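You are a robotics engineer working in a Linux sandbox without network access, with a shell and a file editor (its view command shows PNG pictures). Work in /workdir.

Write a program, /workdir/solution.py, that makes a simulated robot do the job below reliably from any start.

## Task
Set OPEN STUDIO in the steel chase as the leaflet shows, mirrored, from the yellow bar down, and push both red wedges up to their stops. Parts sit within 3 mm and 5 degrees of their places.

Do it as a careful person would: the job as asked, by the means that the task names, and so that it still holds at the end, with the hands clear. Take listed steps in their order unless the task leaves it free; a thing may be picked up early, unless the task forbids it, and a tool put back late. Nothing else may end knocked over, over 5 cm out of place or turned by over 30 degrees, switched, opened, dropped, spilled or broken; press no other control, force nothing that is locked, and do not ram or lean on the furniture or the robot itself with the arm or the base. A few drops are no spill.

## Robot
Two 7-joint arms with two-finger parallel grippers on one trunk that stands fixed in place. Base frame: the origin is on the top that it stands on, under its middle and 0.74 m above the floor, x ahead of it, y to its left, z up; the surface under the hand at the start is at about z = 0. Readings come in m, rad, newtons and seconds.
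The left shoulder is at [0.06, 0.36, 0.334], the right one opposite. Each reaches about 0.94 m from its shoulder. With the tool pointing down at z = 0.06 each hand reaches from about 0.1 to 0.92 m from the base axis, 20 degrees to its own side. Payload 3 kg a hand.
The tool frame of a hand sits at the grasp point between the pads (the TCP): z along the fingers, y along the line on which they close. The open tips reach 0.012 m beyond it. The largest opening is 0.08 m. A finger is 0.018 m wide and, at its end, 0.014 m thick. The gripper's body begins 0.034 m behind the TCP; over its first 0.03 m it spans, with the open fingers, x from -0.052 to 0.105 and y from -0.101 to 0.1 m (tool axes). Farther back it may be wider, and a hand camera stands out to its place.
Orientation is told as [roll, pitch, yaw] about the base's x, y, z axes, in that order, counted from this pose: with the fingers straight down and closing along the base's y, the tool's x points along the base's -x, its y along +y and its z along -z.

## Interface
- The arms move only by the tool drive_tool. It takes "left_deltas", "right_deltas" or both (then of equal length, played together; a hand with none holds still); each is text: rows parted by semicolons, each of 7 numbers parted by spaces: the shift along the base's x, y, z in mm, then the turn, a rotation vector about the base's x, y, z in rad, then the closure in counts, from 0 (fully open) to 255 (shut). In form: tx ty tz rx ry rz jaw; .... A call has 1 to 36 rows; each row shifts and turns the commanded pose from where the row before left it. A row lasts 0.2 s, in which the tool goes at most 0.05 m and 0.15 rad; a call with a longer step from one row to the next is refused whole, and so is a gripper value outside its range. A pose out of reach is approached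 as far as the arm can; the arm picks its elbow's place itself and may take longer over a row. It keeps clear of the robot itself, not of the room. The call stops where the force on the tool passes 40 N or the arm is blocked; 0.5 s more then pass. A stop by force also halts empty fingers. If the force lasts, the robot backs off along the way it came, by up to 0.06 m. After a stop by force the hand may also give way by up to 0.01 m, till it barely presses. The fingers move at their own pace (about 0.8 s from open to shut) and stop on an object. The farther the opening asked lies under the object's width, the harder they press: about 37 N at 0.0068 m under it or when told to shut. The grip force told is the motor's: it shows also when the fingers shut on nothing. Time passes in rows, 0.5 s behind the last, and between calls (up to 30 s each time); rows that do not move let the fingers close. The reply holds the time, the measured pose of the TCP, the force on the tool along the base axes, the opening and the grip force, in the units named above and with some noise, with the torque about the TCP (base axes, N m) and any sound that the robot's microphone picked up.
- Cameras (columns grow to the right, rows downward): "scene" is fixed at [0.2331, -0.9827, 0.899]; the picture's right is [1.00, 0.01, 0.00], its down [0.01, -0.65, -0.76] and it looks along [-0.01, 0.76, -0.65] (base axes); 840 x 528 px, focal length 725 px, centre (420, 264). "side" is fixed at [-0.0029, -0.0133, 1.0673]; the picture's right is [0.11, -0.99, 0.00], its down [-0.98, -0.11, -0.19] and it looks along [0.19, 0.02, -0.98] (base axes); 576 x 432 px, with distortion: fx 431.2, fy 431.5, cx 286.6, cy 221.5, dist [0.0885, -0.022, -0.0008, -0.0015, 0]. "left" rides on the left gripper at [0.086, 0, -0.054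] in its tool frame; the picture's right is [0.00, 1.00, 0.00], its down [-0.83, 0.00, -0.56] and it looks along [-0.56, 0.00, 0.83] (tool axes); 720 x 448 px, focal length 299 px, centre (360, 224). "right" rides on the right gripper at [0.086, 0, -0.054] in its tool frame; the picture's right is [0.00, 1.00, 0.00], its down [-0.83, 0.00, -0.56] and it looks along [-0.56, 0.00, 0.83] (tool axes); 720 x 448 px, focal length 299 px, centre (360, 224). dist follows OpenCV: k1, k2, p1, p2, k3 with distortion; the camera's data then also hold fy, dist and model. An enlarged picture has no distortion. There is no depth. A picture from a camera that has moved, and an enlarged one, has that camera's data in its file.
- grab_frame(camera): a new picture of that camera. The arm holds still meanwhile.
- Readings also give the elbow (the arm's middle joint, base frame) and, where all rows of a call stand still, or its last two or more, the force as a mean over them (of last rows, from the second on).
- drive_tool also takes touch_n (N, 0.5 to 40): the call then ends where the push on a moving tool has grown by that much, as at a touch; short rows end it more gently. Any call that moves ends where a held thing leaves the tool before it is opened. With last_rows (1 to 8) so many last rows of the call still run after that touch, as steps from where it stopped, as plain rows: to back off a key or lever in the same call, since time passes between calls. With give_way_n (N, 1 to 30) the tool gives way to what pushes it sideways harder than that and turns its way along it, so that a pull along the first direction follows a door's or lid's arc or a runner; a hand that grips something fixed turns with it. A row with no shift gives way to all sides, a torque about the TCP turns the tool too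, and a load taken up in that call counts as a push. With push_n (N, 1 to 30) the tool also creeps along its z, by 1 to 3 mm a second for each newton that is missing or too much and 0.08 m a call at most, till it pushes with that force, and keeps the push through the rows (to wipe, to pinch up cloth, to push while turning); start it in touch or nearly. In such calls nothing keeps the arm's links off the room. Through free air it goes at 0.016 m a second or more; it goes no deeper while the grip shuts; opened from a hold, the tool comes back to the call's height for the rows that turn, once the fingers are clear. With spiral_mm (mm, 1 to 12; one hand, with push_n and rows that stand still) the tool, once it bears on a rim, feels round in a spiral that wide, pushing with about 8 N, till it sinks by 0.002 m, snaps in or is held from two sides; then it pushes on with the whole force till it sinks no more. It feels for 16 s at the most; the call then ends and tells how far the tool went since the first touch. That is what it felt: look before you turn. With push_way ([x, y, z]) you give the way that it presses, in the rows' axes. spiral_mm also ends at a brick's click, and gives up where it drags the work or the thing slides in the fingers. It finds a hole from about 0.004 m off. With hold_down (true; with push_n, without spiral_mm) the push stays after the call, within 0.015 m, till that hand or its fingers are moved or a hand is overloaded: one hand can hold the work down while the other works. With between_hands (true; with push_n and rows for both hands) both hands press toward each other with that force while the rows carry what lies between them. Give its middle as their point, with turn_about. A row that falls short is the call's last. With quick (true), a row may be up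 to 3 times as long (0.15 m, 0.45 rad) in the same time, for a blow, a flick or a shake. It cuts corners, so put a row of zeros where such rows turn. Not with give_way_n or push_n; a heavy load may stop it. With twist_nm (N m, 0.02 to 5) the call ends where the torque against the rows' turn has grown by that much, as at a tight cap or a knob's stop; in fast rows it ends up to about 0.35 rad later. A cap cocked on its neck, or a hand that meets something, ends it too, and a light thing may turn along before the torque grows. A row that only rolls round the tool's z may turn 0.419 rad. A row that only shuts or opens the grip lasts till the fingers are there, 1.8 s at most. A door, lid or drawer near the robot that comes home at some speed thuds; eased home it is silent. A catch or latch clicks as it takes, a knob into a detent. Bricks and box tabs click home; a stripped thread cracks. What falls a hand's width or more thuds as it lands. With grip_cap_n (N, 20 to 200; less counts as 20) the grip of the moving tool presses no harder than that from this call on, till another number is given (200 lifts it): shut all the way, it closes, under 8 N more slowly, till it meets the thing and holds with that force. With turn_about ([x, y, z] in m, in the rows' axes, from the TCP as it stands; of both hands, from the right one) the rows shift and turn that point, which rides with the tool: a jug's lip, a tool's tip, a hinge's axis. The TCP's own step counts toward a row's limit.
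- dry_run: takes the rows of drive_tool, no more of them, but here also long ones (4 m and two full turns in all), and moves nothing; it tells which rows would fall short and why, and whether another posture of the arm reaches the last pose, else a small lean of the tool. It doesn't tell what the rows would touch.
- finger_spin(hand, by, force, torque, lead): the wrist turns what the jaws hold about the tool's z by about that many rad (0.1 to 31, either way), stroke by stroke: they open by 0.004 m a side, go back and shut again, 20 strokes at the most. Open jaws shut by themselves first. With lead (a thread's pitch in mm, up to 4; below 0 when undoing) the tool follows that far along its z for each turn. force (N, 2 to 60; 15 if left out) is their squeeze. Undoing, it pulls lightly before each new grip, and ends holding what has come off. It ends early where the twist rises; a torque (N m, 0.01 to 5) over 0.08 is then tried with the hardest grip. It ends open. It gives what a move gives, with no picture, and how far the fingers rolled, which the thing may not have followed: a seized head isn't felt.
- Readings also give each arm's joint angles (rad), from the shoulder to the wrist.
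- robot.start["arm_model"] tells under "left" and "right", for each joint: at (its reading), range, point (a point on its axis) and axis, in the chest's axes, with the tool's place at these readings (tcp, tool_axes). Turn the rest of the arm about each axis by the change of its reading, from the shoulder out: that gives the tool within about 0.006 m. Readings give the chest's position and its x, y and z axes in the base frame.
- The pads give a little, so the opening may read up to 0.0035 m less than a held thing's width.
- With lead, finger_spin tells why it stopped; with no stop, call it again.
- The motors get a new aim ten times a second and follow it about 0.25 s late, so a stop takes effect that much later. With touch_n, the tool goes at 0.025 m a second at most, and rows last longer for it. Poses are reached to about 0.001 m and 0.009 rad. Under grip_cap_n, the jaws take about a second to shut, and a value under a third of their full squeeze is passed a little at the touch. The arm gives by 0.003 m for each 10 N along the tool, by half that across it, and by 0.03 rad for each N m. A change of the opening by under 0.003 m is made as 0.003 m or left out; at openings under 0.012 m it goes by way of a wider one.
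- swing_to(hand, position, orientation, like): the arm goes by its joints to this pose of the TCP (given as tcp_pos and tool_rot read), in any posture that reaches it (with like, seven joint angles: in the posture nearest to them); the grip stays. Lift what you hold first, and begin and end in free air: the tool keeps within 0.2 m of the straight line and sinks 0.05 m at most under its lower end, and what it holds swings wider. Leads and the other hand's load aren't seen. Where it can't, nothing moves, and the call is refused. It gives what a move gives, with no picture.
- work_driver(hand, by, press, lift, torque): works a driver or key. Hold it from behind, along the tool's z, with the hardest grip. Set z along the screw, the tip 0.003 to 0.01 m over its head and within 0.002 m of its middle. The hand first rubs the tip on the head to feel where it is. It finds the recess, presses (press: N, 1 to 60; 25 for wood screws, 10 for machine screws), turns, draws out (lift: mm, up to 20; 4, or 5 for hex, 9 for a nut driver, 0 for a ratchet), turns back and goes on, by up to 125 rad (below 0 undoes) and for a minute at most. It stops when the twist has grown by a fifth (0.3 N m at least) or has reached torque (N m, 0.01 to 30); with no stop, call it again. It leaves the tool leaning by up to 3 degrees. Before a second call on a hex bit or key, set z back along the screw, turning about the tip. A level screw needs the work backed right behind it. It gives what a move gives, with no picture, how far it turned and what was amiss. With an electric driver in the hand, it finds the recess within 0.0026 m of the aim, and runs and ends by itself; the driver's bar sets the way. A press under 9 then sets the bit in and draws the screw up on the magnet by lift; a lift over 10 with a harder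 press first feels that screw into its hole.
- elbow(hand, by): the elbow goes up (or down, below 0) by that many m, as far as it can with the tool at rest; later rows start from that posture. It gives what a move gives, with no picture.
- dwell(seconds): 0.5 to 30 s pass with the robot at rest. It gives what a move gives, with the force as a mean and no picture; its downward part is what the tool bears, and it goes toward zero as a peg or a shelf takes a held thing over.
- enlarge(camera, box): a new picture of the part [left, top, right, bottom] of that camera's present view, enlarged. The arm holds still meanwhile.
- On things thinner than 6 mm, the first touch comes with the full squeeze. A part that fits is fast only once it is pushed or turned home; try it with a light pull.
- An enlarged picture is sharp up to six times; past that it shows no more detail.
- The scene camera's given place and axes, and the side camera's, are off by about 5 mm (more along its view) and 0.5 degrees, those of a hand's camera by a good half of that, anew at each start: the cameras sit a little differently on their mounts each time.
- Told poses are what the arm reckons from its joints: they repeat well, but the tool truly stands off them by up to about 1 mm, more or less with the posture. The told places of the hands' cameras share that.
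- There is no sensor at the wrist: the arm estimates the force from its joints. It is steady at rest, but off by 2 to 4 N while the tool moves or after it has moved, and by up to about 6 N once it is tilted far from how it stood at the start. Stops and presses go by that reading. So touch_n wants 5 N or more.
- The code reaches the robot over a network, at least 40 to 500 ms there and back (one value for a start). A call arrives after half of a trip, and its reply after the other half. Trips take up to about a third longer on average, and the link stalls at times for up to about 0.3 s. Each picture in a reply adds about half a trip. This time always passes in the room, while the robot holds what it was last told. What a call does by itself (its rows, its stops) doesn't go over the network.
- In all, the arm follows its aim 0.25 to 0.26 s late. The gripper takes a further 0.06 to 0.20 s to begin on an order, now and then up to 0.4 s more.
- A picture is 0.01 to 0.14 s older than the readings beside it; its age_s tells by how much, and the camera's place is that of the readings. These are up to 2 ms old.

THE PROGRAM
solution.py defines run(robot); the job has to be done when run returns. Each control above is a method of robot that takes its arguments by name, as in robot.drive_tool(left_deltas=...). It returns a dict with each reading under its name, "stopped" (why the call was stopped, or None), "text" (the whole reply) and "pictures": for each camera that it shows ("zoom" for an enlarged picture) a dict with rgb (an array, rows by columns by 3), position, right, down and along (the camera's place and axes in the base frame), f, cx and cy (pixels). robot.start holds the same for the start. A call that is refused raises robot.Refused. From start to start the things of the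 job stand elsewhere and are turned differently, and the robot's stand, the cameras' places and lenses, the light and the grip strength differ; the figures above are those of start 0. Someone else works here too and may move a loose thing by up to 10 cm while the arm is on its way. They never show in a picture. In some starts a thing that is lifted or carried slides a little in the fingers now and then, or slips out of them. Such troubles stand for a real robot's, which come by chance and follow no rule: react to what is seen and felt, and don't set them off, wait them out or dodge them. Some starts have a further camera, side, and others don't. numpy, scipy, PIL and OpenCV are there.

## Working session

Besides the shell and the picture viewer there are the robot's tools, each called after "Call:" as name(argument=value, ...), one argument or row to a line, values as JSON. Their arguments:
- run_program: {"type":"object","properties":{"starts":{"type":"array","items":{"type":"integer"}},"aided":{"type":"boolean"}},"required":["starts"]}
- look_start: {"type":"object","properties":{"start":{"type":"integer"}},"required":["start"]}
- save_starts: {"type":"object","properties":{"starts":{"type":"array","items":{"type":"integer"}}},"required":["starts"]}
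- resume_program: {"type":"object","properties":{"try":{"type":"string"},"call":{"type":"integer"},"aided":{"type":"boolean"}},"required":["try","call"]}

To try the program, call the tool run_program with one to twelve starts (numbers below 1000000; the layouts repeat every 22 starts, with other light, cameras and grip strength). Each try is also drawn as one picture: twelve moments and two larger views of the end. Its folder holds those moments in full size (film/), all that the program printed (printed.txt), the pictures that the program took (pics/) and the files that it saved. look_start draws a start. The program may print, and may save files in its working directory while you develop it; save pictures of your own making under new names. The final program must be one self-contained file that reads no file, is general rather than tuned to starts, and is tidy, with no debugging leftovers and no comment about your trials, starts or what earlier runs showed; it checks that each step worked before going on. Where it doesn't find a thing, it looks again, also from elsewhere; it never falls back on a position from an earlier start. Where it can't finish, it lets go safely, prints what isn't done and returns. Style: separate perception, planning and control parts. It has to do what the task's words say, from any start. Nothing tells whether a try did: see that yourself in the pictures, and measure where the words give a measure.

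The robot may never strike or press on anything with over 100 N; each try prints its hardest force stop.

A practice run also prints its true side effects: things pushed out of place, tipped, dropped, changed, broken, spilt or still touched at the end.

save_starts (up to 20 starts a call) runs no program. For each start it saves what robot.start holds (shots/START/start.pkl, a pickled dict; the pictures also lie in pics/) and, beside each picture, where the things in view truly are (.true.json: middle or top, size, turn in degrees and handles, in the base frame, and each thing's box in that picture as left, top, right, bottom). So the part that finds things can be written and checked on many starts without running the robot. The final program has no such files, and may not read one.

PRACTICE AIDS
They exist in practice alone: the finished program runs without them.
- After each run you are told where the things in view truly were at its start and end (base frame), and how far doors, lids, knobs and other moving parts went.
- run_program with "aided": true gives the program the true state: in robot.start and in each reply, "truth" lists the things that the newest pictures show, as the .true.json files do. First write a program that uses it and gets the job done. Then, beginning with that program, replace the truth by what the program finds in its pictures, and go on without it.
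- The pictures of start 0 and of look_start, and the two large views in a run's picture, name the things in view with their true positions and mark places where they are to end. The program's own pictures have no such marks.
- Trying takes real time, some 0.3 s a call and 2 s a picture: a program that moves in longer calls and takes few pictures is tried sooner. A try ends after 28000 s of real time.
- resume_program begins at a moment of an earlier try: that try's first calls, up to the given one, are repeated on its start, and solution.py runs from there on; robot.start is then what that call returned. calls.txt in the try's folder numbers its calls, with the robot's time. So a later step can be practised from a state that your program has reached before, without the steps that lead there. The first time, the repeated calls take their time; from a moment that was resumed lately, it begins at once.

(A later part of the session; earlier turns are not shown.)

```bash
cd /workdir; cat src/c1_views.py src/c2_fixtures.py
```

```text
# =====================================================================================
# Perception: pictures, and shapes fitted to the edges in them.
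# =====================================================================================


@dataclass(eq=False)
class Camera:
    """What has been learnt of a hand's camera: its error on the mount and the slab's colour in it."""
    error: np.ndarray = field(default_factory=lambda: np.eye(4))
    grey: np.ndarray = None
    table: np.ndarray = None


class View:
    def __init__(self, picture, camera, screens=()):
        axes = np.column_stack([picture["right"], picture["down"], picture["along"]])
        self.told = pose(picture["position"], Rotation.from_matrix(axes).as_matrix())
        self.camera, self.screens, self.focal = camera, screens, picture["f"]
        self.centre = np.array([picture["cx"], picture["cy"]]) - 0.5
        self.levels = cv2.GaussianBlur(picture["rgb"].astype(np.float32), (0, 0), 0.8) + 12
        self.shades = np.log(self.levels)
        self.extent = np.array(self.shades.shape[1::-1])

    @property
    def frame(self):
        return self.told @ self.camera.error

    @property
    def eye(self):
        return self.frame[:3, 3]

    def project(self, points):
        local = apply(inverse(self.frame), points)
        return local[..., :2] / np.maximum(local[..., 2:], 1e-3) * self.focal + self.centre

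    def shows(self, points, margin=2):
        pixels = self.project(points)
        return ((pixels > margin) & (pixels < self.extent - margin)).all(-1)

    def at_height(self, pixels, height):
        """Where the rays through some pixels meet a level plane."""
        slopes = (np.asarray(pixels, float) - self.centre) / self.focal
        rays = np.concatenate([slopes, np.ones_like(slopes[..., :1])], -1) @ self.frame[:3, :3].T
        return self.eye + rays * (height - self.eye[2]) / np.minimum(rays[..., 2:], -1e-3)


def finger_screens(tool, opening):
    """The two fingers of a hand, as things that hide what lies behind them."""
    return [Thing(FINGER_SHAPE, tool @ turn(Z, half_turn) @ pose(Y * opening / 2, np.column_stack([Y, Z, X])))
            for half_turn in (0, math.pi)]


def sample(image, pixels):
    """An image read between its pixels, at a table of places."""
    return cv2.remap(image, np.float32(pixels), None, cv2.INTER_LINEAR, borderMode=cv2.BORDER_REPLICATE)


def hidden(points, eye, things):
    mask = np.zeros(len(points), bool)
    for thing in things:
        back = inverse(thing.pose)
        local, viewpoint = apply(back, points), apply(back, eye)
        for solid in thing.kind.solids:
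            mask |= solid.blocks(local, viewpoint)
    return mask


def visible_edges(view, thing, screens=()):
    """The numbers of the edge points of a thing that a view should show."""
    edges, viewpoint = thing.kind.edges, apply(inverse(thing.pose), view.eye)
    sight = unit(viewpoint - edges.points)
    first, second = (sight * edges.first).sum(1), (sight * edges.second).sum(1)
    outline = (first > 0) != (second > 0)
    crease = (np.minimum(first, second) > 0.15) & (edges.looks == ANY_EDGE)
    points = apply(thing.pose, edges.points)
    chosen = np.flatnonzero((outline | crease) & view.shows(points, 5) & (abs((sight * edges.ways).sum(1)) < 0.95))
    for solid in thing.kind.self_screens:
        chosen = chosen[~solid.blocks(edges.points[chosen], viewpoint)]
    screens = [other for other in (*screens, *view.screens) if other is not thing]
    return chosen[~hidden(points[chosen], view.eye, screens)]


@dataclass
class Trace:
    """Edge points of a thing and where a view really shows them, measured across the edges."""
    view: View
    thing: Thing
    points: np.ndarray
    across: np.ndarray
    found: np.ndarray
    strength: np.ndarray

    def misfit(self):
        """How far each point lies from its edge in the picture, in metres at the thing."""
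        points = apply(self.thing.pose, self.points)
        depth = (points - self.view.eye) @ self.view.frame[:3, 2]
        return ((self.view.project(points) * self.across).sum(1) - self.found) * depth / self.view.focal

    def gradients(self):
        """How the misfits change with a nudge of the thing, and with one of the camera on its mount."""
        points = apply(self.thing.pose, self.points)
        local = apply(inverse(self.view.frame), points)
        slope = np.column_stack([self.across, -(self.across * local[:, :2]).sum(1) / local[:, 2]])
        outward = slope @ self.view.frame[:3, :3].T
        return (np.hstack([outward, np.cross(points - self.thing.middle, outward)]),
                -np.hstack([slope, np.cross(local, slope)]))


def trace(view, thing, chosen, reach):
    """Search the picture across each chosen edge point, as far as reach, for the sharpest change."""
    edges = thing.kind.edges
    points = apply(thing.pose, edges.points[chosen])
    pixels = view.project(points)
    along = unit(view.project(points + MM * edges.ways[chosen] @ thing.pose[:3, :3].T) - pixels)
    across = along[:, ::-1] * (-1, 1)
    scale = view.focal / np.linalg.norm(points - view.eye, axis=1).mean()
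    radius, blur = reach * scale + 1, max(1.0, scale * 0.3 * MM)
    offsets = np.arange(-math.ceil(2 * radius / blur) - 2, math.ceil(2 * radius / blur) + 3) * blur / 2
    line = pixels[:, None] + offsets[:, None] * across[:, None]
    profile = sum(sample(view.levels, line + step * blur * along[:, None]) for step in (-1.5, 0, 1.5))
    change = (profile[:, 4:] - profile[:, :-4]) / profile.mean(1, keepdims=True)
    sharpness = np.where(edges.looks[chosen, None] == DARK_INSIDE, change.sum(2) / math.sqrt(3),
                         np.linalg.norm(change, axis=2))
    offsets = offsets[2:-2]
    best = (sharpness * np.exp(-0.5 * (offsets / radius) ** 2)).argmax(1).clip(1, len(offsets) - 2)
    before, peak, after = (sharpness[np.arange(len(best)), best + step] for step in (-1, 0, 1))
    fraction = np.clip(0.5 * (before - after) / np.minimum(before - 2 * peak + after, -1e-6), -2, 2)
    found = (pixels * across).sum(1) + offsets[best] + fraction * blur / 2
    return Trace(view, thing, edges.points[chosen], across, found, np.clip(peak / 0.15, 0, 1) * (abs(fraction) < 2))


def spread(shift, angle):
    """How far a pose may be off: along the three axes (mm) and about them (degrees)."""
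    return np.concatenate([np.broadcast_to(shift, 3) * MM, np.broadcast_to(angle, 3) * DEG])


FREE, LEVEL, MOUNT = spread(20, 20), spread((20, 20, 0.2), (0.05, 0.05, 20)), spread((3, 3, 6), 0.5)
EDGE_NOISE = 1.2 * MM


class Adjustment:
    """Robust least squares over the poses of things (a dict of each to its spread) and of cameras."""

    def __init__(self, things, cameras=()):
        self.things, self.cameras = things, cameras
        self.spreads = np.concatenate([*things.values(), *[MOUNT] * len(cameras)])
        self.moved = np.zeros(len(self.spreads))
        self.slots = {unknown: slice(6 * i, 6 * i + 6) for i, unknown in enumerate([*things, *cameras])}

    def improve(self, traces, tolerance):
        normal, pull = np.diag(self.spreads ** -2.0), -self.moved / self.spreads ** 2
        for traced in traces:
            misfit, rows = traced.misfit(), np.zeros((len(traced.points), len(self.spreads)))
            rows[:, self.slots[traced.thing]], of_camera = traced.gradients()
            if traced.view.camera in self.slots:
                rows[:, self.slots[traced.view.camera]] = of_camera
            weights = traced.strength / (1 + (misfit / tolerance) ** 2) / EDGE_NOISE ** 2
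            normal += rows.T @ (rows * weights[:, None])
            pull -= rows.T @ (misfit * weights)
        step = np.linalg.solve(normal, pull)
        self.moved += step
        for thing in self.things:
            thing.pose = nudged(thing.pose, step[self.slots[thing]])
        for camera in self.cameras:
            camera.error = camera.error @ nudged(np.eye(4), step[self.slots[camera]])


def fit(views, things, reaches, screens=(), cameras=()):
    """Move things onto their edges in the views, searching as far as each reach (mm) in turn."""
    adjustment = Adjustment(things, cameras)
    seen = [(view, thing, visible_edges(view, thing, screens)) for view in views for thing in things]
    for reach in reaches:
        traces = [trace(view, thing, chosen, reach * MM) for view, thing, chosen in seen if len(chosen)]
        for _ in range(3):
            adjustment.improve(traces, max(0.25, reach / 3) * MM)


def agreement(views, thing, screens=()):
    """The share of a thing's edges that the views show in their places; None if it is out of sight."""
    shares = []
    for view in views:
        chosen = visible_edges(view, thing, screens)
        if len(chosen):
            traced = trace(view, thing, chosen, 1.5 * MM)
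            slack = 0.4 * MM + 0.7 * math.dist(view.eye, thing.middle) / view.focal
            shares.append(traced.strength * np.exp(-0.5 * (traced.misfit() / slack) ** 2))
    return np.concatenate(shares).mean() if sum(map(len, shares)) >= 12 else None
def tints(shades):
    """Lightness, warmth (red over blue) and greenness of colours given as logarithms."""
    return shades @ np.float32([[1 / 3, 1, -0.5], [1 / 3, 0, 1], [1 / 3, -1, -0.5]])


def patches(mask, least):
    """The pixels (column, row) of each connected patch of a mask that has some size."""
    count, labels, stats, _ = cv2.connectedComponentsWithStats(np.uint8(mask))
    return [np.argwhere(labels == label)[:, ::-1] for label in range(1, count) if stats[label, cv2.CC_STAT_AREA] >= least]


def long_axis(points):
    """The middle, direction and length of a flat cloud of points."""
    middle = points.mean(0)
    variances, axes = np.linalg.eigh(np.cov((points - middle)[:, :2].T))
    return middle, heading(axes[:, 1]), math.sqrt(12 * variances[1])


def spot_chase(view):
    """The chase as one view shows it, found by its yellow label; None if it isn't there."""
    greenness, candidates = tints(view.shades)[..., 2], []
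    for patch in patches(greenness > np.median(greenness) + 0.25, 80):
        middle, direction, length = long_axis(view.at_height(patch, CHASE_FLOOR + WALL_HEIGHT))
        for half_turn in (0, math.pi) if 45 * MM < length < 200 * MM else ():
            label = pose([*middle[:2], CHASE_FLOOR], rot(Z, direction + half_turn))
            chase = Thing(CHASE, label @ pose(-Y * (CHASE_LENGTH + WALL_THICKNESS) / 2))
            fit([view], {chase: spread(10, (0.5, 0.5, 5))}, (5, 4, 4, 3, 2, 1.5, 1, 0.7))
            if view.shows(chase.middle, 30):
                candidates.append((agreement([view], chase) or 0, chase))
    share, chase = max(candidates, key=lambda candidate: candidate[0], default=(0, None))
    return chase if share > 0.55 else None


def find_chase(views):
    """The chase, from all the views that show it; the cameras' errors are found along with it."""
    sightings = [(view, twin) for view in views if (twin := spot_chase(view))]
    if not sightings:
        return None
    last = sightings[-1][1]
    chase = Thing(CHASE, pose([*last.middle[:2], CHASE_FLOOR], rot(Z, heading(last.pose[:, 0]))))
    traces = [replace(trace(view, twin, visible_edges(view, twin), MM), thing=chase) for view, twin in sightings]
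    adjustment = Adjustment({chase: LEVEL}, list({view.camera: None for view, _ in sightings}))
    for tolerance in (10, 5, 2, 1, 0.5):
        adjustment.improve(traces, tolerance * MM)
    return chase


class Plan:
    """A level grid over a part of the table, onto which views are laid."""

    def __init__(self, low, high, pitch):
        self.xs, self.ys = (np.arange(start, end, pitch) for start, end in zip(low, high))
        self.pitch = pitch

    def points(self, height):
        return np.dstack([*np.meshgrid(self.xs, self.ys), np.full((len(self.ys), len(self.xs)), height)])

    def mean(self, views, layers, height):
        """The mean over the views of one image layer for each, at a height; zero where none sees."""
        points = self.points(height)
        shown = [view.shows(points) for view in views]
        total = sum(sample(layer, view.project(points)) * mask for view, layer, mask in zip(views, layers, shown))
        return total / np.maximum(1, sum(shown))

    def place(self, index):
        row, column = np.unravel_index(index, (len(self.ys), len(self.xs)))
        return np.stack([self.xs[column], self.ys[row]], -1)


BENCH_LOW, BENCH_HIGH = (0.05, -0.68), (0.60, 0.68)


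def greyness(view):
    """The pixels that are far less warm in colour than the table: slab, steel and paper."""
    warmth = tints(view.shades)[..., 1]
    return np.float32(warmth < np.percentile(warmth, 3) + 0.3)


def find_slab(views, chase):
    """The grey slab under the chase; its edges refine the cameras' errors."""
    plan = Plan(BENCH_LOW, BENCH_HIGH, 4 * MM)
    grey = plan.mean(views, [greyness(view) - 0.5 for view in views], SLAB_TOP)
    window = np.int32(np.ptp(SLAB_BOX.outline, axis=0)[::-1] / plan.pitch)
    middle = plan.place(cv2.blur(grey, tuple(window), borderType=cv2.BORDER_CONSTANT).argmax())
    slab = Thing(SLAB, pose([*middle, SLAB_TOP], rot(Z, -math.pi / 2)))
    fit(views, {slab: LEVEL}, (12, 8, 5, 3))
    fit(views, {slab: LEVEL, chase: LEVEL}, (3, 2, 1.5, 1, 0.7), cameras=list({view.camera: None for view in views}))
    return slab


def find_leaflet(views, slab):
    """The leaflet on its stand beyond the slab, found by its lower edge; None if it stands out of the way."""
    plan = Plan((slab.middle[0], BENCH_LOW[1]), BENCH_HIGH, 2 * MM)
    paper, candidates = plan.mean(views, [greyness(view) for view in views], 0), []
    around = Plan((-0.061, -0.241), (0.062, 0.242), plan.pitch).points(0) + plan.pitch / 2 * (X + Y)
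    for angle in np.arange(-12, 12.1) * DEG:
        behind, along, _ = np.moveaxis(around @ rot(Z, angle), 2, 0)
        pattern = np.sign(behind) * (abs(behind) < 8 * MM) * (abs(along) < LEAFLET.solids[0].high)
        match = cv2.filter2D(paper, -1, pattern / (pattern > 0).sum(), borderType=cv2.BORDER_REPLICATE)
        place = pose([*plan.place(match.argmax()), 0], rot(Z, angle) @ rot(X, math.pi / 2))
        candidates.append((match.max(), Thing(LEAFLET, place)))
    share, leaflet = max(candidates, key=lambda candidate: candidate[0])
    return leaflet if share > 0.25 else None
```

```bash
cd /workdir; cat src/c3_parts.py
```

```text
TABLE_WARMTH = 0.39


def silhouette(view, things, margin=0):
    """The pixels of a view that some things cover."""
    mask = np.zeros(view.shades.shape[:2], np.uint8)
    for thing in things:
        for solid in thing.kind.solids:
            corners = apply(thing.pose, solid.corners)
            depths = (corners - view.eye) @ view.frame[:3, 2]
            if depths.min() < 10 * MM:
                pairs = np.array(list(itertools.product(corners, repeat=2)))
                corners = np.linspace(pairs[:, 0], pairs[:, 1], 40).reshape(-1, 3)
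                corners = corners[(corners - view.eye) @ view.frame[:3, 2] > 10 * MM]
            if len(corners):
                cv2.fillConvexPoly(mask, cv2.convexHull(np.int32(np.round(view.project(corners)))), 1)
    return cv2.dilate(mask, np.ones((2 * margin + 1,) * 2, np.uint8)) > 0


def ramp(*terms):
    return np.clip(np.minimum.reduce(terms), -1, 1).astype(np.float32)


def colour_evidence(view, bench):
    """For each colour of the parts, how much each pixel speaks for it (1) or against it (-1)."""
    colours, camera = tints(view.shades), view.camera
    masked = silhouette(view, view.screens, 6) | silhouette(view, bench.leaflets, 2)
    on_slab = silhouette(view, [bench.slab])
    ground = view.at_height(np.dstack(np.indices(masked.shape)[::-1]), 0)[..., :2]
    on_bench = ((ground > BENCH_LOW) & (ground < BENCH_HIGH)).all(2)
    bare_table = on_bench & ~masked & ~silhouette(view, [bench.slab], 3)
    bare_slab = on_slab & ~masked & ~silhouette(view, [bench.chase], 3) & (greyness(view) > 0)
    if bare_slab.mean() > 0.05 or camera.grey is None:
        camera.grey = np.median(colours[bare_slab], 0)
    if bare_table.mean() > 0.25 and bare_slab.mean() > 0.05 or camera.table is None:
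        camera.table = np.median(colours[bare_table], 0) - camera.grey
    light, warm, green = cv2.split(colours - camera.grey)
    warm, green = warm * TABLE_WARMTH / camera.table[1], green * TABLE_WARMTH / camera.table[1]

    def over_table(layer):
        """A layer, less what the bare table shows nearby."""
        stride = round(min(30, 6.5 * MM * view.focal / view.eye[2]))
        filled = np.where(bare_table, layer, np.median(layer[bare_table]) if bare_table.any() else 0)
        return layer - cv2.resize(ndimage.median_filter(filled[::stride, ::stride], 11), layer.shape[::-1])

    paleness = (over_table(cv2.GaussianBlur(green - 0.06 * warm, (0, 0), 1.5))
                + 0.05 * np.clip(over_table(light), 0, 0.3) - 0.012) / 0.008
    pale = np.where(on_slab, np.minimum((warm - 0.2) / 0.07, (green - 0.02) / 0.015), paleness)
    evidence = dict(boxwood=ramp((warm - 0.58) / 0.08, (green - 0.035) / 0.025, (0.2 - green) / 0.03),
                    red=ramp((-0.1 - green) / 0.04, (warm - 0.3) / 0.1),
                    brown=ramp((warm - 0.45) / 0.1, (0.03 - green) / 0.02, (green + 0.1) / 0.03, (-0.45 - light) / 0.15),
                    pale=ramp(pale, (0.64 - warm) / 0.06, (warm - 0.15) / 0.07))
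    stroke = np.ones((round(9 * MM * view.focal / view.eye[2]) | 1,) * 2, np.uint8)
    among_wood = cv2.morphologyEx(evidence["boxwood"], cv2.MORPH_CLOSE, stroke)
    evidence["sort"] = np.maximum.reduce([evidence["boxwood"], ramp(among_wood, (-0.4 - light) / 0.15),
                                          ramp((-0.9 - light) / 0.25, (warm - 0.05) / 0.1, (green + 0.12) / 0.03),
                                          ramp((-0.75 - light) / 0.15, (warm - 0.45) / 0.1, (green + 0.1) / 0.03)])
    return {name: layer * ~masked for name, layer in evidence.items()}


class Terrain:
    """The heights of the table and of some things on it."""

    def __init__(self, things):
        self.plan = Plan(BENCH_LOW, BENCH_HIGH, MM)
        self.heights = np.zeros((len(self.plan.ys), len(self.plan.xs)), np.float32)
        solids = [apply(thing.pose, solid.corners) for thing in things for solid in thing.kind.solids]
        for corners in sorted(solids, key=lambda corners: corners[:, 2].max()):
            outline = cv2.convexHull(np.int32(np.round((corners[:, :2] - BENCH_LOW) / MM)))
            cv2.fillConvexPoly(self.heights, outline, float(corners[:, 2].max()))

    def under(self, points):
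        cells = np.float32((points[..., :2] - BENCH_LOW) / MM)
        return cv2.remap(self.heights, cells, None, cv2.INTER_NEAREST, borderMode=cv2.BORDER_REPLICATE)

    def lower(self, kind, poses):
        """A stack of poses, each let down until the part touches the terrain."""
        points = carried(poses, kind.frame_points)
        return shifted(poses, (self.under(points) - points[..., 2]).max(1)[:, None] * Z)

    def uneven(self, kind, poses):
        """For a stack of poses: whether there is a step in the ground under the part."""
        return np.ptp(self.under(carried(poses, kind.frame_points * 1.1)), axis=1) > MM


def lean(poses):
    """The angle by which parts stand off their nearest face."""
    return np.arccos(np.minimum(1, abs(poses[..., 2, :3]).max(-1)))


def levelled(frame):
    """A pose turned onto its nearest face."""
    axis = np.argmax(abs(frame[2, :3]))
    return pose(frame[:3, 3], turn_between(frame[:3, axis] * np.sign(frame[2, axis]), Z) @ frame[:3, :3])


def long_turns(kind):
    """The different poses of a kind that leave its long axis in line."""
    distinct = []
    for quarter, end in itertools.product(range(4), (0, math.pi)):
        turned = turn(np.eye(3)[np.argmax(kind.size)], quarter * math.pi / 2) @ turn(Z, end)
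        if not any(np.allclose(turned, other @ symmetry) for other in distinct for symmetry in kind.symmetries):
            distinct.append(turned)
    return distinct


ROLLS = [rot(Y, quarter * math.pi / 2) for quarter in range(4)]
FACES = ROLLS + [rot(X, math.pi / 2), rot(X, -math.pi / 2)]


def legibility(kind, areas, shades):
    """For each pose: how well the dark places on each face of a sort match its inked places (-1 to 1)."""
    def within_faces(values):
        means = (areas * values) @ kind.skin_faces / (areas @ kind.skin_faces + 1e-12)
        return values - means @ kind.skin_faces.T

    ink, dark = within_faces(np.float32(kind.skin_inked)), within_faces(-shades)
    return (areas * ink * dark).sum(1) / np.sqrt((areas * ink ** 2).sum(1) * (areas * (dark ** 2 + 0.01)).sum(1) + 1e-18)


@dataclass
class Reading:
    """A guess at a part: the area of its colour, the shares of its edges and skin that show, its legibility."""
    thing: Thing
    area: float
    edges: float
    fill: float
    legibility: float

    @property
    def merit(self):
        return 0.4 * math.log(max(self.area / MM ** 2, 1)) + self.edges + self.legibility

    @property
    def beyond_doubt(self):
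        """Whether this is a broad sort whose letter shows plainly."""
        return self.edges > 0.7 and self.legibility > 0.65 and self.thing.pose[2, 2] > 0.7 and self.thing.kind is not SORTS["I"]


def likeliest(readings):
    """The best of some readings; its thing notes how far each kind fell behind it."""
    best = max(readings, key=lambda reading: reading.merit, default=None)
    for reading in sorted(readings, key=lambda reading: reading.merit):
        best.thing.merits[reading.thing.kind] = reading.merit - best.merit
    return best


class Search:
    """Finds parts in some views by matching their shapes to the colours there."""

    def __init__(self, views, bench, known):
        self.views, self.chase, self.random = views, bench.chase, np.random.default_rng(0)
        self.evidence = [colour_evidence(view, bench) for view in views]
        self.reds = [np.ascontiguousarray(view.shades[..., 0]) for view in views]
        self.terrain, self.known = Terrain([bench.slab, bench.chase]), []
        for thing in known:
            self.explain(thing)

    def explain(self, thing):
        """From now on, the pixels that a thing covers speak for no other."""
        self.known.append(thing)
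        for view, evidence in zip(self.views, self.evidence):
            mask = silhouette(view, [thing], 1)
            for layer in evidence.values():
                layer[mask] = np.minimum(layer[mask], -0.1)

    def votes(self, kind, poses, stride=1):
        """For each view that shows them: the poses' areas of skin, and the evidence and the shades on these."""
        skin = np.float32([*kind.skin[::stride].T, np.ones(len(kind.skin[::stride]))])
        for view, evidence, reds in zip(self.views, self.evidence, self.reds):
            if view.shows(poses[0, :3, 3], -kind.size.max() / 2 * view.focal / view.eye[2]):
                local = np.float32(inverse(view.frame) @ poses)[:, :3]
                points = local @ skin
                pixels = np.float32(np.dstack([points[:, axis] / points[:, 2] * view.focal + view.centre[axis] for axis in (0, 1)]))
                facing = np.einsum("nij,ni->nj", local[..., :3], -unit(local[..., 3])) @ np.float32(kind.skin_normals[::stride].T)
                votes = cv2.remap(evidence["sort" if kind.glyph else kind.colour], pixels, None, cv2.INTER_LINEAR)
                areas = np.maximum(facing, 0) * np.float32(kind.skin_areas[::stride] * stride) * (votes != 0)
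                yield areas, votes, sample(reds, pixels) if stride == 1 else None

    def cover(self, kind, poses, lettered=False):
        """For each pose: the area that the part would show in the views, weighed by the evidence there."""
        total = 0
        for areas, votes, shades in self.votes(kind, poses, 1 if lettered else 3):
            total += (areas * votes).sum(1)
            if lettered and kind.glyph:
                total += areas.sum(1) * legibility(kind, areas, shades)
        return total * (1 - 0.1 * lean(poses))

    def screens(self, thing):
        return [self.chase, *[other for other in self.known if math.dist(other.middle, thing.middle) < 0.12]]

    def evolve(self, kind, poses, rounds, brood, lettered=False):
        """Improve a stack of poses by random trials, each line on its own."""
        best = self.cover(kind, poses, lettered)
        for size in rounds:
            count = len(poses) * brood
            steps = self.random.normal(size=(count, 5)) * (self.random.random((count, 5)) < 0.6) * size * MM
            trials = np.repeat(poses, brood, 0)
            trials[:, :2, 3] += steps[:, :2]
            spins = steps[:, 2:] / (kind.size.max() / 2) * (1.5, 1.5, 1)
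            trials[:, :3, :3] = Rotation.from_rotvec(spins).as_matrix() @ trials[:, :3, :3]
            trials = self.terrain.lower(kind, trials)
            tried = self.cover(kind, trials, lettered).reshape(-1, brood)
            better = tried.max(1) > best
            poses[better] = trials[np.arange(len(poses)) * brood + tried.argmax(1)][better]
            best = np.maximum(best, tried.max(1))
        order = np.argsort(-best)
        return poses[order], best[order]

    def rough_poses(self, kind, seed):
        """The best poses of a shape that lies over a seed point, and their scores."""
        count = 1500
        faces = [face for face in FACES if abs(face[2]) @ kind.size < 60 * MM]
        spins = Rotation.from_rotvec(self.random.uniform(0, 2 * math.pi, (count, 1)) * Z).as_matrix()
        rotations = spins @ np.array(faces)[self.random.integers(len(faces), size=count)]
        offsets = self.random.uniform(-0.5, 0.5, (count, 3)) * (kind.size - 0.5 * np.median(kind.size))
        positions = np.append(seed, 0) + np.einsum("nij,nj->ni", rotations, offsets) + self.random.normal(size=(count, 3)) * 2 * MM
        poses = self.terrain.lower(kind, stacked(positions, rotations))
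        poses = poses[np.argsort(-self.cover(kind, poses))[:16]]
        poses, _ = self.evolve(kind, poses, (5, 4, 3, 3), 20)
        return self.evolve(kind, poses[:6], (3, 2, 1.5, 1, 0.7), 30)

    def reading(self, thing):
        """How well a part matches the views."""
        total, filled, legible = 1e-9, 0, 0
        for areas, votes, shades in self.votes(thing.kind, thing.pose[None]):
            total, filled = total + areas.sum(), filled + (areas * votes).sum()
            legible += areas.sum() * legibility(thing.kind, areas, shades)[0] if thing.kind.glyph else 0
        return Reading(thing, self.cover(thing.kind, thing.pose[None])[0],
                       agreement(self.views, thing, self.screens(thing)) or 0, filled / total, legible / total)

    def polished(self, kind, rough):
        """A part fitted to its edges: lying level if that matches well, else at any slant."""
        level = Thing(kind, self.terrain.lower(kind, levelled(rough)[None])[0])
        fit(self.views, {level: LEVEL}, (3, 2.5, 2, 1.5, 1, 0.7), self.screens(level))
        readings = [self.reading(level)]
        if readings[0].edges < 0.6 or self.terrain.uneven(kind, level.pose[None])[0]:
            slanted = Thing(kind, rough.copy())
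            fit(self.views, {slanted: spread((3, 3, 1.5), 8)}, (3, 2.5, 2, 1.5, 1, 0.7), self.screens(slanted))
            readings.append(self.reading(slanted))
        return max(readings, key=lambda reading: reading.merit + 0.06 * (reading.thing is level))

    def readings(self, kinds, roughs):
        """What may lie at some rough poses: each of some kinds, on each long face and either way round."""
        trials = []
        for kind in kinds:
            poses = np.array([rough @ turned for rough in roughs for turned in long_turns(kind)])
            poses, scores = self.evolve(kind, self.terrain.lower(kind, poses), (1.5, 1), 8, True)
            trials += [(score, kind, found) for found, score in zip(poses, scores)]
        trials.sort(key=lambda trial: -trial[0])
        return [self.polished(kind, self.evolve(kind, found[None], (2, 1.5, 1, 0.7), 30, True)[0][0])
                for _, kind, found in trials[:8]]

    def rival_readings(self, thing):
        """Readings that start from a good one: as another kind, another way up or a little aside."""
        if thing.kind.size.max() > 0.1:
            return [self.polished(thing.kind, thing.pose @ pose(along * MM * X)) for along in (-14, -9, -4, 4, 9, 14)]
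        asides = (0, -8, 8) if thing.kind is SORTS["I"] else (0,)
        return self.readings(SORTS.values() if thing.kind.glyph else [thing.kind],
                             [thing.pose @ pose(aside * MM * X) for aside in asides])

    def identify(self, colour, seed):
        """The readings of the part of some colour that lies over a seed point."""
        roughs = [(*self.rough_poses(group[0], seed), group) for group in FAMILIES[colour]]
        most = max(scores[0] for _, scores, _ in roughs)
        readings = [reading for poses, scores, group in roughs if scores[0] > max(0.75 * most, 200 * MM ** 2)
                    for reading in self.readings(group, poses[:1])]
        best = likeliest(readings)
        return readings + self.rival_readings(best.thing) if best and not best.beyond_doubt else readings

    def seeds(self, colour):
        """Places where a colour shows that no known part explains, strongest first."""
        plan = Plan(BENCH_LOW, BENCH_HIGH, 2 * MM)
        tried = np.zeros((len(plan.ys), len(plan.xs)), np.uint8)
        for _ in range(40):
            layers = [np.maximum(evidence[colour], 0) for evidence in self.evidence]
            peaks = cv2.GaussianBlur(np.float32(plan.mean(self.views, layers, 0.02)), (0, 0), 3) * (1 - tried)
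            if peaks.max() < 0.22:
                return
            cv2.circle(tried, np.unravel_index(peaks.argmax(), peaks.shape)[::-1], 8, 1, -1)
            yield plan.place(peaks.argmax())

    def discover(self):
        """The parts in the views that aren't known yet: first the plain cases, then the doubtful ones."""
        found = []
        for least_edges, least_fill in ((0.62, 0.3), (0.5, 0.2)):
            for colour in FAMILIES:
                for seed in self.seeds(colour):
                    readings = self.identify(colour, seed)
                    best = likeliest(readings)
                    if best and best.edges > least_edges and best.fill > least_fill:
                        best.thing.readings = readings
                        found.append(best.thing)
                        self.explain(best.thing)
        return found


FAMILIES = dict(red=[[WEDGE]], boxwood=[[SORTS[letter] for letter in "SOPENTUDHL"], [SORTS["I"]]],
                brown=[[STICK]], pale=[[SPACER], [REGLET]])
```

```bash
cd /workdir; cat src/d_kinematics.py src/e_body.py src/f_grasps.py
```

```text
# =====================================================================================
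# Planning: the arms.  The left arm is the mirror image of the right one.
# =====================================================================================

SHOULDER = np.array([0.06, -0.36, 0.334])
MIRROR = np.diag([1.0, -1.0, 1.0, 1.0])
UPPER_ARM, FOREARM, ELBOW_OFFSET, WRIST_OFFSET, WRIST_TO_TCP = 0.316, 0.384, 0.0825, 0.088, 0.207
JOINT_LOW = np.array([-2.862, -1.728, -2.862, 0.105, -2.862, -0.576, -3.648])
JOINT_HIGH = np.array([2.862, 1.728, 2.862, 3.037, 2.862, 3.124, 2.077])


def spins(axis, angles):
    """A stack of poses turned about one of the three axes."""
    first, second = (axis + 1) % 3, (axis + 2) % 3
    frames = np.tile(np.eye(4), (len(angles), 1, 1))
    frames[:, first, first] = frames[:, second, second] = np.cos(angles)
    frames[:, second, first] = np.sin(angles)
    frames[:, first, second] = -np.sin(angles)
    return frames


def link_frames(side, joints):
    """For postures (n x 7): the frames of the seven links and of the tool (8 x n x 4 x 4)."""
    q = np.atleast_2d(joints).T
    frames = [pose(SHOULDER) @ spins(2, q[0])]
    frames.append(frames[-1] @ spins(1, q[1]))
    frames.append(frames[-1] @ pose(UPPER_ARM * Z) @ spins(2, q[2]))
    frames.append(frames[-1] @ pose(ELBOW_OFFSET * X) @ spins(1, q[3]))
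    frames.append(frames[-1] @ pose(FOREARM * Z - ELBOW_OFFSET * X) @ spins(2, q[4]))
    frames.append(frames[-1] @ spins(1, q[5]))
    frames.append(frames[-1] @ pose(-WRIST_OFFSET * X) @ spins(2, q[6]))
    frames.append(frames[-1] @ pose(WRIST_TO_TCP * Z))
    frames = np.array(frames)
    return MIRROR @ frames @ MIRROR if side == "left" else frames


def postures(side, tool, steps=48):
    """All postures within the joints' ranges that reach a pose, over steps of the last joint."""
    tool = MIRROR @ tool @ MIRROR if side == "left" else tool
    q7 = np.tile(np.linspace(JOINT_LOW[6], JOINT_HIGH[6], steps), 2)
    link6 = (tool @ pose(-WRIST_TO_TCP * Z)) @ spins(2, -q7) @ pose(WRIST_OFFSET * X)
    reach = np.einsum("nij,ni->nj", link6[:, :3, :3], link6[:, :3, 3] - SHOULDER)
    upper, fore = math.hypot(UPPER_ARM, ELBOW_OFFSET), math.hypot(FOREARM, ELBOW_OFFSET)
    with np.errstate(invalid="ignore"):
        bend = np.arccos(((reach ** 2).sum(1) - upper ** 2 - fore ** 2) / (2 * upper * fore))
        q4 = bend + math.atan2(ELBOW_OFFSET, UPPER_ARM) + math.atan2(ELBOW_OFFSET, FOREARM)
        along = FOREARM + UPPER_ARM * np.cos(q4) + ELBOW_OFFSET * np.sin(q4)
        spread = np.arccos(along / np.hypot(reach[:, 0], reach[:, 2]))
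    q6 = np.arctan2(-reach[:, 0], reach[:, 2]) + np.repeat([1, -1], steps) * spread
    q6 = (q6 + 2) % (2 * math.pi) - 2
    across = np.cos(q6) * reach[:, 0] + np.sin(q6) * reach[:, 2]
    q5 = np.arctan2(reach[:, 1], -across)
    link3 = link6 @ spins(1, -q6) @ spins(2, -q5) @ spins(1, -q4)
    found = []
    for sign in (1, -1):
        q1 = np.arctan2(sign * link3[:, 1, 2], sign * link3[:, 0, 2])
        q2 = sign * np.arccos(np.clip(link3[:, 2, 2], -1, 1))
        q3 = np.arctan2(sign * link3[:, 2, 1], -sign * link3[:, 2, 0])
        found.append(np.column_stack([q1, q2, q3, q4, q5, q6, q7]))
    found = np.vstack(found)
    return found[((found > JOINT_LOW) & (found < JOINT_HIGH)).all(1)]


def lattice(x0, x1, y0, y1, z0, z1, pitch):
    """Points on the surface of a box, all given in millimetres."""
    spans = [np.linspace(a, b, 1 + math.ceil(abs(b - a) / pitch)) for a, b in ((x0, x1), (y0, y1), (z0, z1))]
    points = np.stack(np.meshgrid(*spans), -1).reshape(-1, 3)
    return points[((points == (x0, y0, z0)) | (points == (x1, y1, z1))).any(1)] * MM


def beads(start, end, radius):
    """A capsule, given in millimetres, as a string of balls (x, y, z, radius)."""
    count = 2 + int(math.dist(start, end) / 35)
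    return np.column_stack([np.linspace(start, end, count), np.full(count, radius)]) * MM


def gap(first, second):
    """The least distance between two stacks of sets of balls."""
    between = np.linalg.norm(first[..., :, None, :3] - second[..., None, :, :3], axis=-1)
    return (between - first[..., :, None, 3] - second[..., None, :, 3]).min((-1, -2))


# The hand in the tool's frame: the shut fingers, and the body with its camera.
WIDE_OPEN, FINGER_TIP, FINGER_THICKNESS = 80 * MM, 12 * MM, 14.5 * MM
FINGER = np.vstack([lattice(-9, 9, 0, 14.5, -7, 12, 6.5), lattice(-10, 10, 2, 20, -16, -12, 7),
                    lattice(-10.5, 10.5, 2, 27, -34, -22, 9)])
FINGERS, FINGER_SIDES = np.vstack([FINGER, FINGER * (1, -1, 1)]), np.repeat([Y, -Y], len(FINGER), 0)
PALM = np.vstack([lattice(-20, 20, -101, 101, -90, -34, 14), lattice(-31, 31, -55, 55, -100, -46, 16),
                  lattice(-52, -27, -16, 16, -84, -46, 13), lattice(72, 96, -22, 22, -74, -46, 12),
                  lattice(90, 106, -22, 22, -84, -62, 12), lattice(30, 90, -12, 12, -100, -78, 15)])
DOWN = np.diag([-1.0, 1.0, -1.0])
CAMERA_MOUNT = pose([0.086, 0, -0.054], rot(Y, -0.597) @ rot(Z, math.pi / 2))

# Each arm as balls, by the number of the frame that they ride on.
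UPPER_LINKS = [(0, beads((0, 0, -300), (0, 0, -60), 60)), (0, beads((0, -70, 0), (0, 70, 0), 60)),
               (1, beads((0, 0, 0), (0, 0, 240), 58))]
MIDDLE_LINKS = [(3, beads((0, -55, 0), (0, 55, 0), 58)), (4, beads((0, 0, -300), (0, 0, -200), 58))]
WRIST_LINKS = [(4, beads((0, 75, -170), (0, 85, -20), 35)), (5, beads((0, -35, 0), (0, 70, 0), 50)),
               (7, beads((0, 0, -250), (0, 0, -125), 46)), (7, beads((0, -45, -130), (0, 45, -130), 32))]
HAND_LINKS = [(7, np.vstack([beads((0, -75, -75), (0, 75, -75), 28), beads((0, -82, -52), (0, 82, -52), 22),
                             beads((-35, 0, -65), (-35, 0, -65), 24), beads((45, 0, -85), (90, 0, -66), 24),
                             beads((0, -42, -20), (0, 42, -20), 15), beads((0, -36, 0), (0, 36, 0), 12)]))]
STAND = np.vstack([beads((-20, -360, 20), (55, -360, 20), 78), beads((-20, 360, 20), (55, 360, 20), 78),
                   beads((-30, 0, 20), (20, 0, 90), 45), beads((-10, 0, 100), (-10, 0, 1000), 30)])


def posed_balls(frames, links):
    """The balls of some links for a stack of postures (n x balls x 4)."""
    return np.hstack([np.dstack([carried(frames[number], balls[:, :3]), np.tile(balls[:, 3], (frames.shape[1], 1))])
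                      for number, balls in links])


class Obstacles:
    """Things that a hand or its load could touch, and how much room they leave (3 cm at the most)."""
    HORIZON = 30 * MM

    def __init__(self, things):
        self.solids = []
        for thing in things:
            for solid in thing.kind.solids:
                corners, normals = apply(thing.pose, solid.corners), solid.normals @ thing.pose[:3, :3].T
                self.solids.append((np.float32(normals), np.float32(solid.offsets + normals @ thing.middle)[:, None],
                                    corners.min(0), corners.max(0)))

    def room(self, points, radii=0.0):
        """For each set in a stack of sets of points (or balls): its least distance."""
        flat, reach = np.ascontiguousarray(points.reshape(-1, 3).T), self.HORIZON + np.max(radii)
        least = np.full(flat.shape[1], reach, np.float32)
        lowest, highest = flat.min(1, initial=9), flat.max(1, initial=-9)
        for normals, offsets, low, high in self.solids:
            if (low - reach < highest).all() and (high + reach > lowest).all():
                near = np.flatnonzero((flat[2] < high[2] + reach) & (flat[0] > low[0] - reach) & (flat[0] < high[0] + reach)
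                                      & (flat[1] > low[1] - reach) & (flat[1] < high[1] + reach))
                least[near] = np.minimum(least[near], (normals @ flat[:, near] - offsets).max(0))
        return (least.reshape(points.shape[:-1]) - radii).min(-1)

    def hand_room(self, tools, openings):
        """For a stack of tool poses: the room round the hand."""
        spans = np.broadcast_to(openings, len(tools))[:, None, None] / 2
        room = self.room(carried(tools, FINGERS + FINGER_SIDES * spans))
        clear = room > -MM
        room[clear] = np.minimum(room[clear], self.room(carried(tools[clear], PALM)) - 1.5 * MM)
        return room

    def part_room(self, kind, poses):
        return self.room(carried(poses, kind.frame_points))


ROBOT_GUARD = Obstacles([Thing(KEEP_CLEAR)])
HOME_POSTURE = np.array([0.4, 0.0, 0.0, 2.3, 0.0, 0.85, -0.6])


def strain(joints):
    """How awkward postures are: near the ends of the joints' ranges, or with the arm wrung."""
    margins = np.minimum(joints - JOINT_LOW, JOINT_HIGH - joints)
    return 6 * (np.maximum(0.35 - margins, 0) ** 2).sum(-1) + (joints - HOME_POSTURE) ** 2 @ [0.05, 0.1, 0.15, 0, 0.15, 0.1, 0.02]


@dataclass(eq=False)
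class Arm:
    """An arm as the planner sees it: its posture, and that of the other arm while this one works."""
    side: str
    joints: np.ndarray
    other_joints: np.ndarray

    def __post_init__(self):
        frames = link_frames("left" if self.side == "right" else "right", self.other_joints)
        self.other = np.vstack([STAND, posed_balls(frames, UPPER_LINKS + MIDDLE_LINKS + WRIST_LINKS + HAND_LINKS)[0]])

    def room(self, joints, obstacles):
        """For a stack of postures: the room that the links have beyond what the robot demands."""
        frames = link_frames(self.side, joints)
        upper, middle, wrist, hand = (posed_balls(frames, links) for links in (UPPER_LINKS, MIDDLE_LINKS, WRIST_LINKS, HAND_LINKS))
        links = np.hstack([middle, wrist])
        return np.minimum.reduce([gap(wrist, upper) - 30 * MM, gap(hand, upper) - 20 * MM, gap(links, self.other) - 30 * MM,
                                  gap(hand, self.other) - 10 * MM, obstacles.room(links[..., :3], links[0, :, 3]) - 15 * MM])

    def reach(self, tool, near, obstacles):
        """The cost of the best posture at a pose, coming from another one, and that posture."""
        found = postures(self.side, tool)
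        costs = strain(found) + abs(found - near) @ [0.1, 0.1, 0.15, 0.1, 0.2, 0.1, 0.06]
        order = np.argsort(costs)
        for batch in (order[:6], order[6:60:3]):
            if len(batch) and (clear := batch[self.room(found[batch], obstacles) > 0]).size:
                return costs[clear[0]], found[clear[0]]
        return math.inf, near

    def tour(self, tools, obstacles):
        """The cost of visiting some poses in turn, and the posture at the first."""
        total, visited = 0, [self.joints]
        for tool in tools:
            cost, joints = self.reach(tool, visited[-1], obstacles) if total < math.inf else (0, None)
            total += cost
            visited.append(joints)
        return total, visited[1]

# =====================================================================================
# Planning: grasps, and where a part can be taken with them.
# =====================================================================================

GRASP = np.dtype([("hold", float, (4, 4)), ("aim", float, (4, 4)), ("width", float), ("cost", float), ("turn", int),
                  ("way", float, 3), ("room", float), ("slack", float)])
PAD = np.array([(x, 0, z) for x in np.linspace(-8, 8, 7) for z in np.linspace(-5.5, 11, 7)]) * MM
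PAD_MIDDLE = PAD.mean(0)
PICK_SLACK, RELEASE_SLACK, HOVER, SIDESTEP = 6 * MM, 5 * MM, 65 * MM, 35 * MM


@functools.cache
def all_grasps(kind):
    """The ways to hold a part: the tool's pose in the part's frame (hold) and the width between the pads."""
    groups = []
    for (block, axis), sign, angle in itertools.product(kind.pinches, (1, -1), np.arange(0, 360, 10) * DEG):
        low, high, closing = block.corners.min(0), block.corners.max(0), sign * np.eye(3)[axis]
        spans = [[(low[i] + high[i]) / 2] if i == axis else np.linspace(low[i] - 3.5 * MM, high[i] + 3.5 * MM, 9) for i in range(3)]
        middles = np.array(list(itertools.product(*spans)))
        along = rot(closing, angle) @ np.eye(3)[axis - 1]
        rotation = np.column_stack([np.cross(closing, along), closing, along])
        group = np.zeros(len(middles), GRASP)
        group["hold"] = group["aim"] = stacked(middles - rotation @ PAD_MIDDLE, rotation)
        pads = carried(group["hold"], PAD)
        overlap = ((pads > low) & (pads < high)).all(2).mean(1)
        group["width"], group["turn"], group["slack"] = high[axis] - low[axis], len(groups), PICK_SLACK
        group["cost"] = 0.2 / np.maximum(overlap, 0.01) + np.linalg.norm(middles, axis=1) / (50 * MM)
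        groups.append(group[overlap > 0.17])
    return np.concatenate(groups)


def tilt(tools):
    """The angle by which the fingers point away from straight down."""
    return np.arccos(np.clip(-tools[..., 2, 2], -1, 1))


def best_of_each_turn(grasps):
    grasps = grasps[np.argsort(grasps["cost"])]
    return grasps[np.sort(np.unique(grasps["turn"], return_index=True)[1])]


def crowding(room, wanted):
    """A cost for having less room than is wanted."""
    return np.maximum(0, 1 - room / wanted)


def retreat(frames, way):
    """The two waypoints by which a hand or a part leaves a spot: first along a way, then straight up."""
    step = SIDESTEP * way
    return shifted(frames, step), shifted(frames, step + (HOVER - step[..., 2:]) * Z)


def ways_out(obstacles, kind, places, holds, openings):
    """For parts held at some places: the best direction in which to come and go, and the room on that way."""
    tools = places @ holds
    closing, places = tools[:, :3, 1], np.broadcast_to(places, tools.shape)
    best_way, best_room = np.zeros((len(tools), 3)), np.full(len(tools), -1.0)
    for way in (unit(Z - closing[:, 2:] * closing), -tools[:, :3, 2]):
        room, hover = np.where((best_room < 5 * MM) & ((way * best_way).sum(1) < 0.995), 1.0, -1.0), retreat(tools, way)[1]
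        for back in (0, 8 * MM, 20 * MM, SIDESTEP, None):
            clear = room > 0
            stage = hover[clear] if back is None else shifted(tools[clear], back * way[clear])
            rooms = [room[clear], obstacles.hand_room(stage, WIDE_OPEN if back is None else openings[clear]),
                     ROBOT_GUARD.hand_room(stage, WIDE_OPEN) + 3 * MM]
            if back:
                rooms.append(obstacles.part_room(kind, shifted(places[clear], back * way[clear])) + 2 * MM)
            room[clear] = np.minimum.reduce(rooms)
        better = room > best_room
        best_way[better], best_room[better] = way[better], room[better]
    return best_way, best_room


def skewed(grasps, thing, angle):
    """Grasps that come at a part askew; the closing fingers turn it straight."""
    grasps, swing = grasps.copy(), rot(thing.pose[2, :3], angle)
    pads = carried(grasps["hold"], PAD_MIDDLE[None])[:, 0]
    grasps["aim"] = shifted(pose(rotation=swing) @ grasps["hold"], pads - pads @ swing.T)
    grasps["slack"] += 34 * MM * abs(math.sin(angle))
    grasps["cost"] += 4 * abs(angle)
    return grasps[grasps["width"] + grasps["slack"] < WIDE_OPEN]


def pickable(grasps, thing, obstacles):
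    """Those of some grasps with which a part can be picked up where it lies."""
    tools = thing.pose @ grasps["aim"]
    grasps = grasps[(tilt(tools) < 72 * DEG) & (abs(tools[:, 2, 1]) < 0.6)]
    grasps = grasps[obstacles.hand_room(thing.pose @ grasps["aim"], grasps["width"] + grasps["slack"]) > 1.5 * MM]
    grasps = grasps[Obstacles([Thing(thing.kind)]).hand_room(grasps["aim"], grasps["width"] + grasps["slack"]) > MM]
    grasps["way"], grasps["room"] = ways_out(obstacles, thing.kind, thing.pose, grasps["aim"], grasps["width"] + grasps["slack"])
    grasps["cost"] += 1.5 * crowding(grasps["room"], 5 * MM) + 0.3 * tilt(thing.pose @ grasps["aim"]) ** 2
    return grasps[grasps["room"] > 1.5 * MM]


def settable(grasps, slot, chase, obstacles, least_room=1.2 * MM):
    """Those of some grasps that leave the fingers room when the part is set into its slot."""
    places = [chase.pose @ shifted(place @ symmetry, 0) for place in (slot.entry, slot.drop) for symmetry in [np.eye(4)]]
    grasps = grasps[tilt(places[0] @ grasps["hold"]) < 45 * DEG]
    room = np.full(len(grasps), 1.0)
    for place in places:
        clear = room > 0
        room[clear] = np.minimum(room[clear], obstacles.hand_room(place @ grasps["hold"][clear], grasps["width"][clear] + RELEASE_SLACK))
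    grasps["cost"] += 2 * crowding(room, 3 * MM) + 3 * tilt(places[0] @ grasps["hold"])
    return grasps[room > least_room]


def flips_needed(kind, rotation):
    """How many quarter turns part a pose from lying face up."""
    return round(1 - max((rotation @ symmetry[:3, :3])[2, 2] for symmetry in kind.symmetries))


def face_up(thing):
    """Of the poses that a part's symmetries allow, choose one that is most nearly face up."""
    thing.pose = max((thing.pose @ symmetry for symmetry in thing.kind.symmetries), key=lambda frame: round(frame[2, 2], 3))
```

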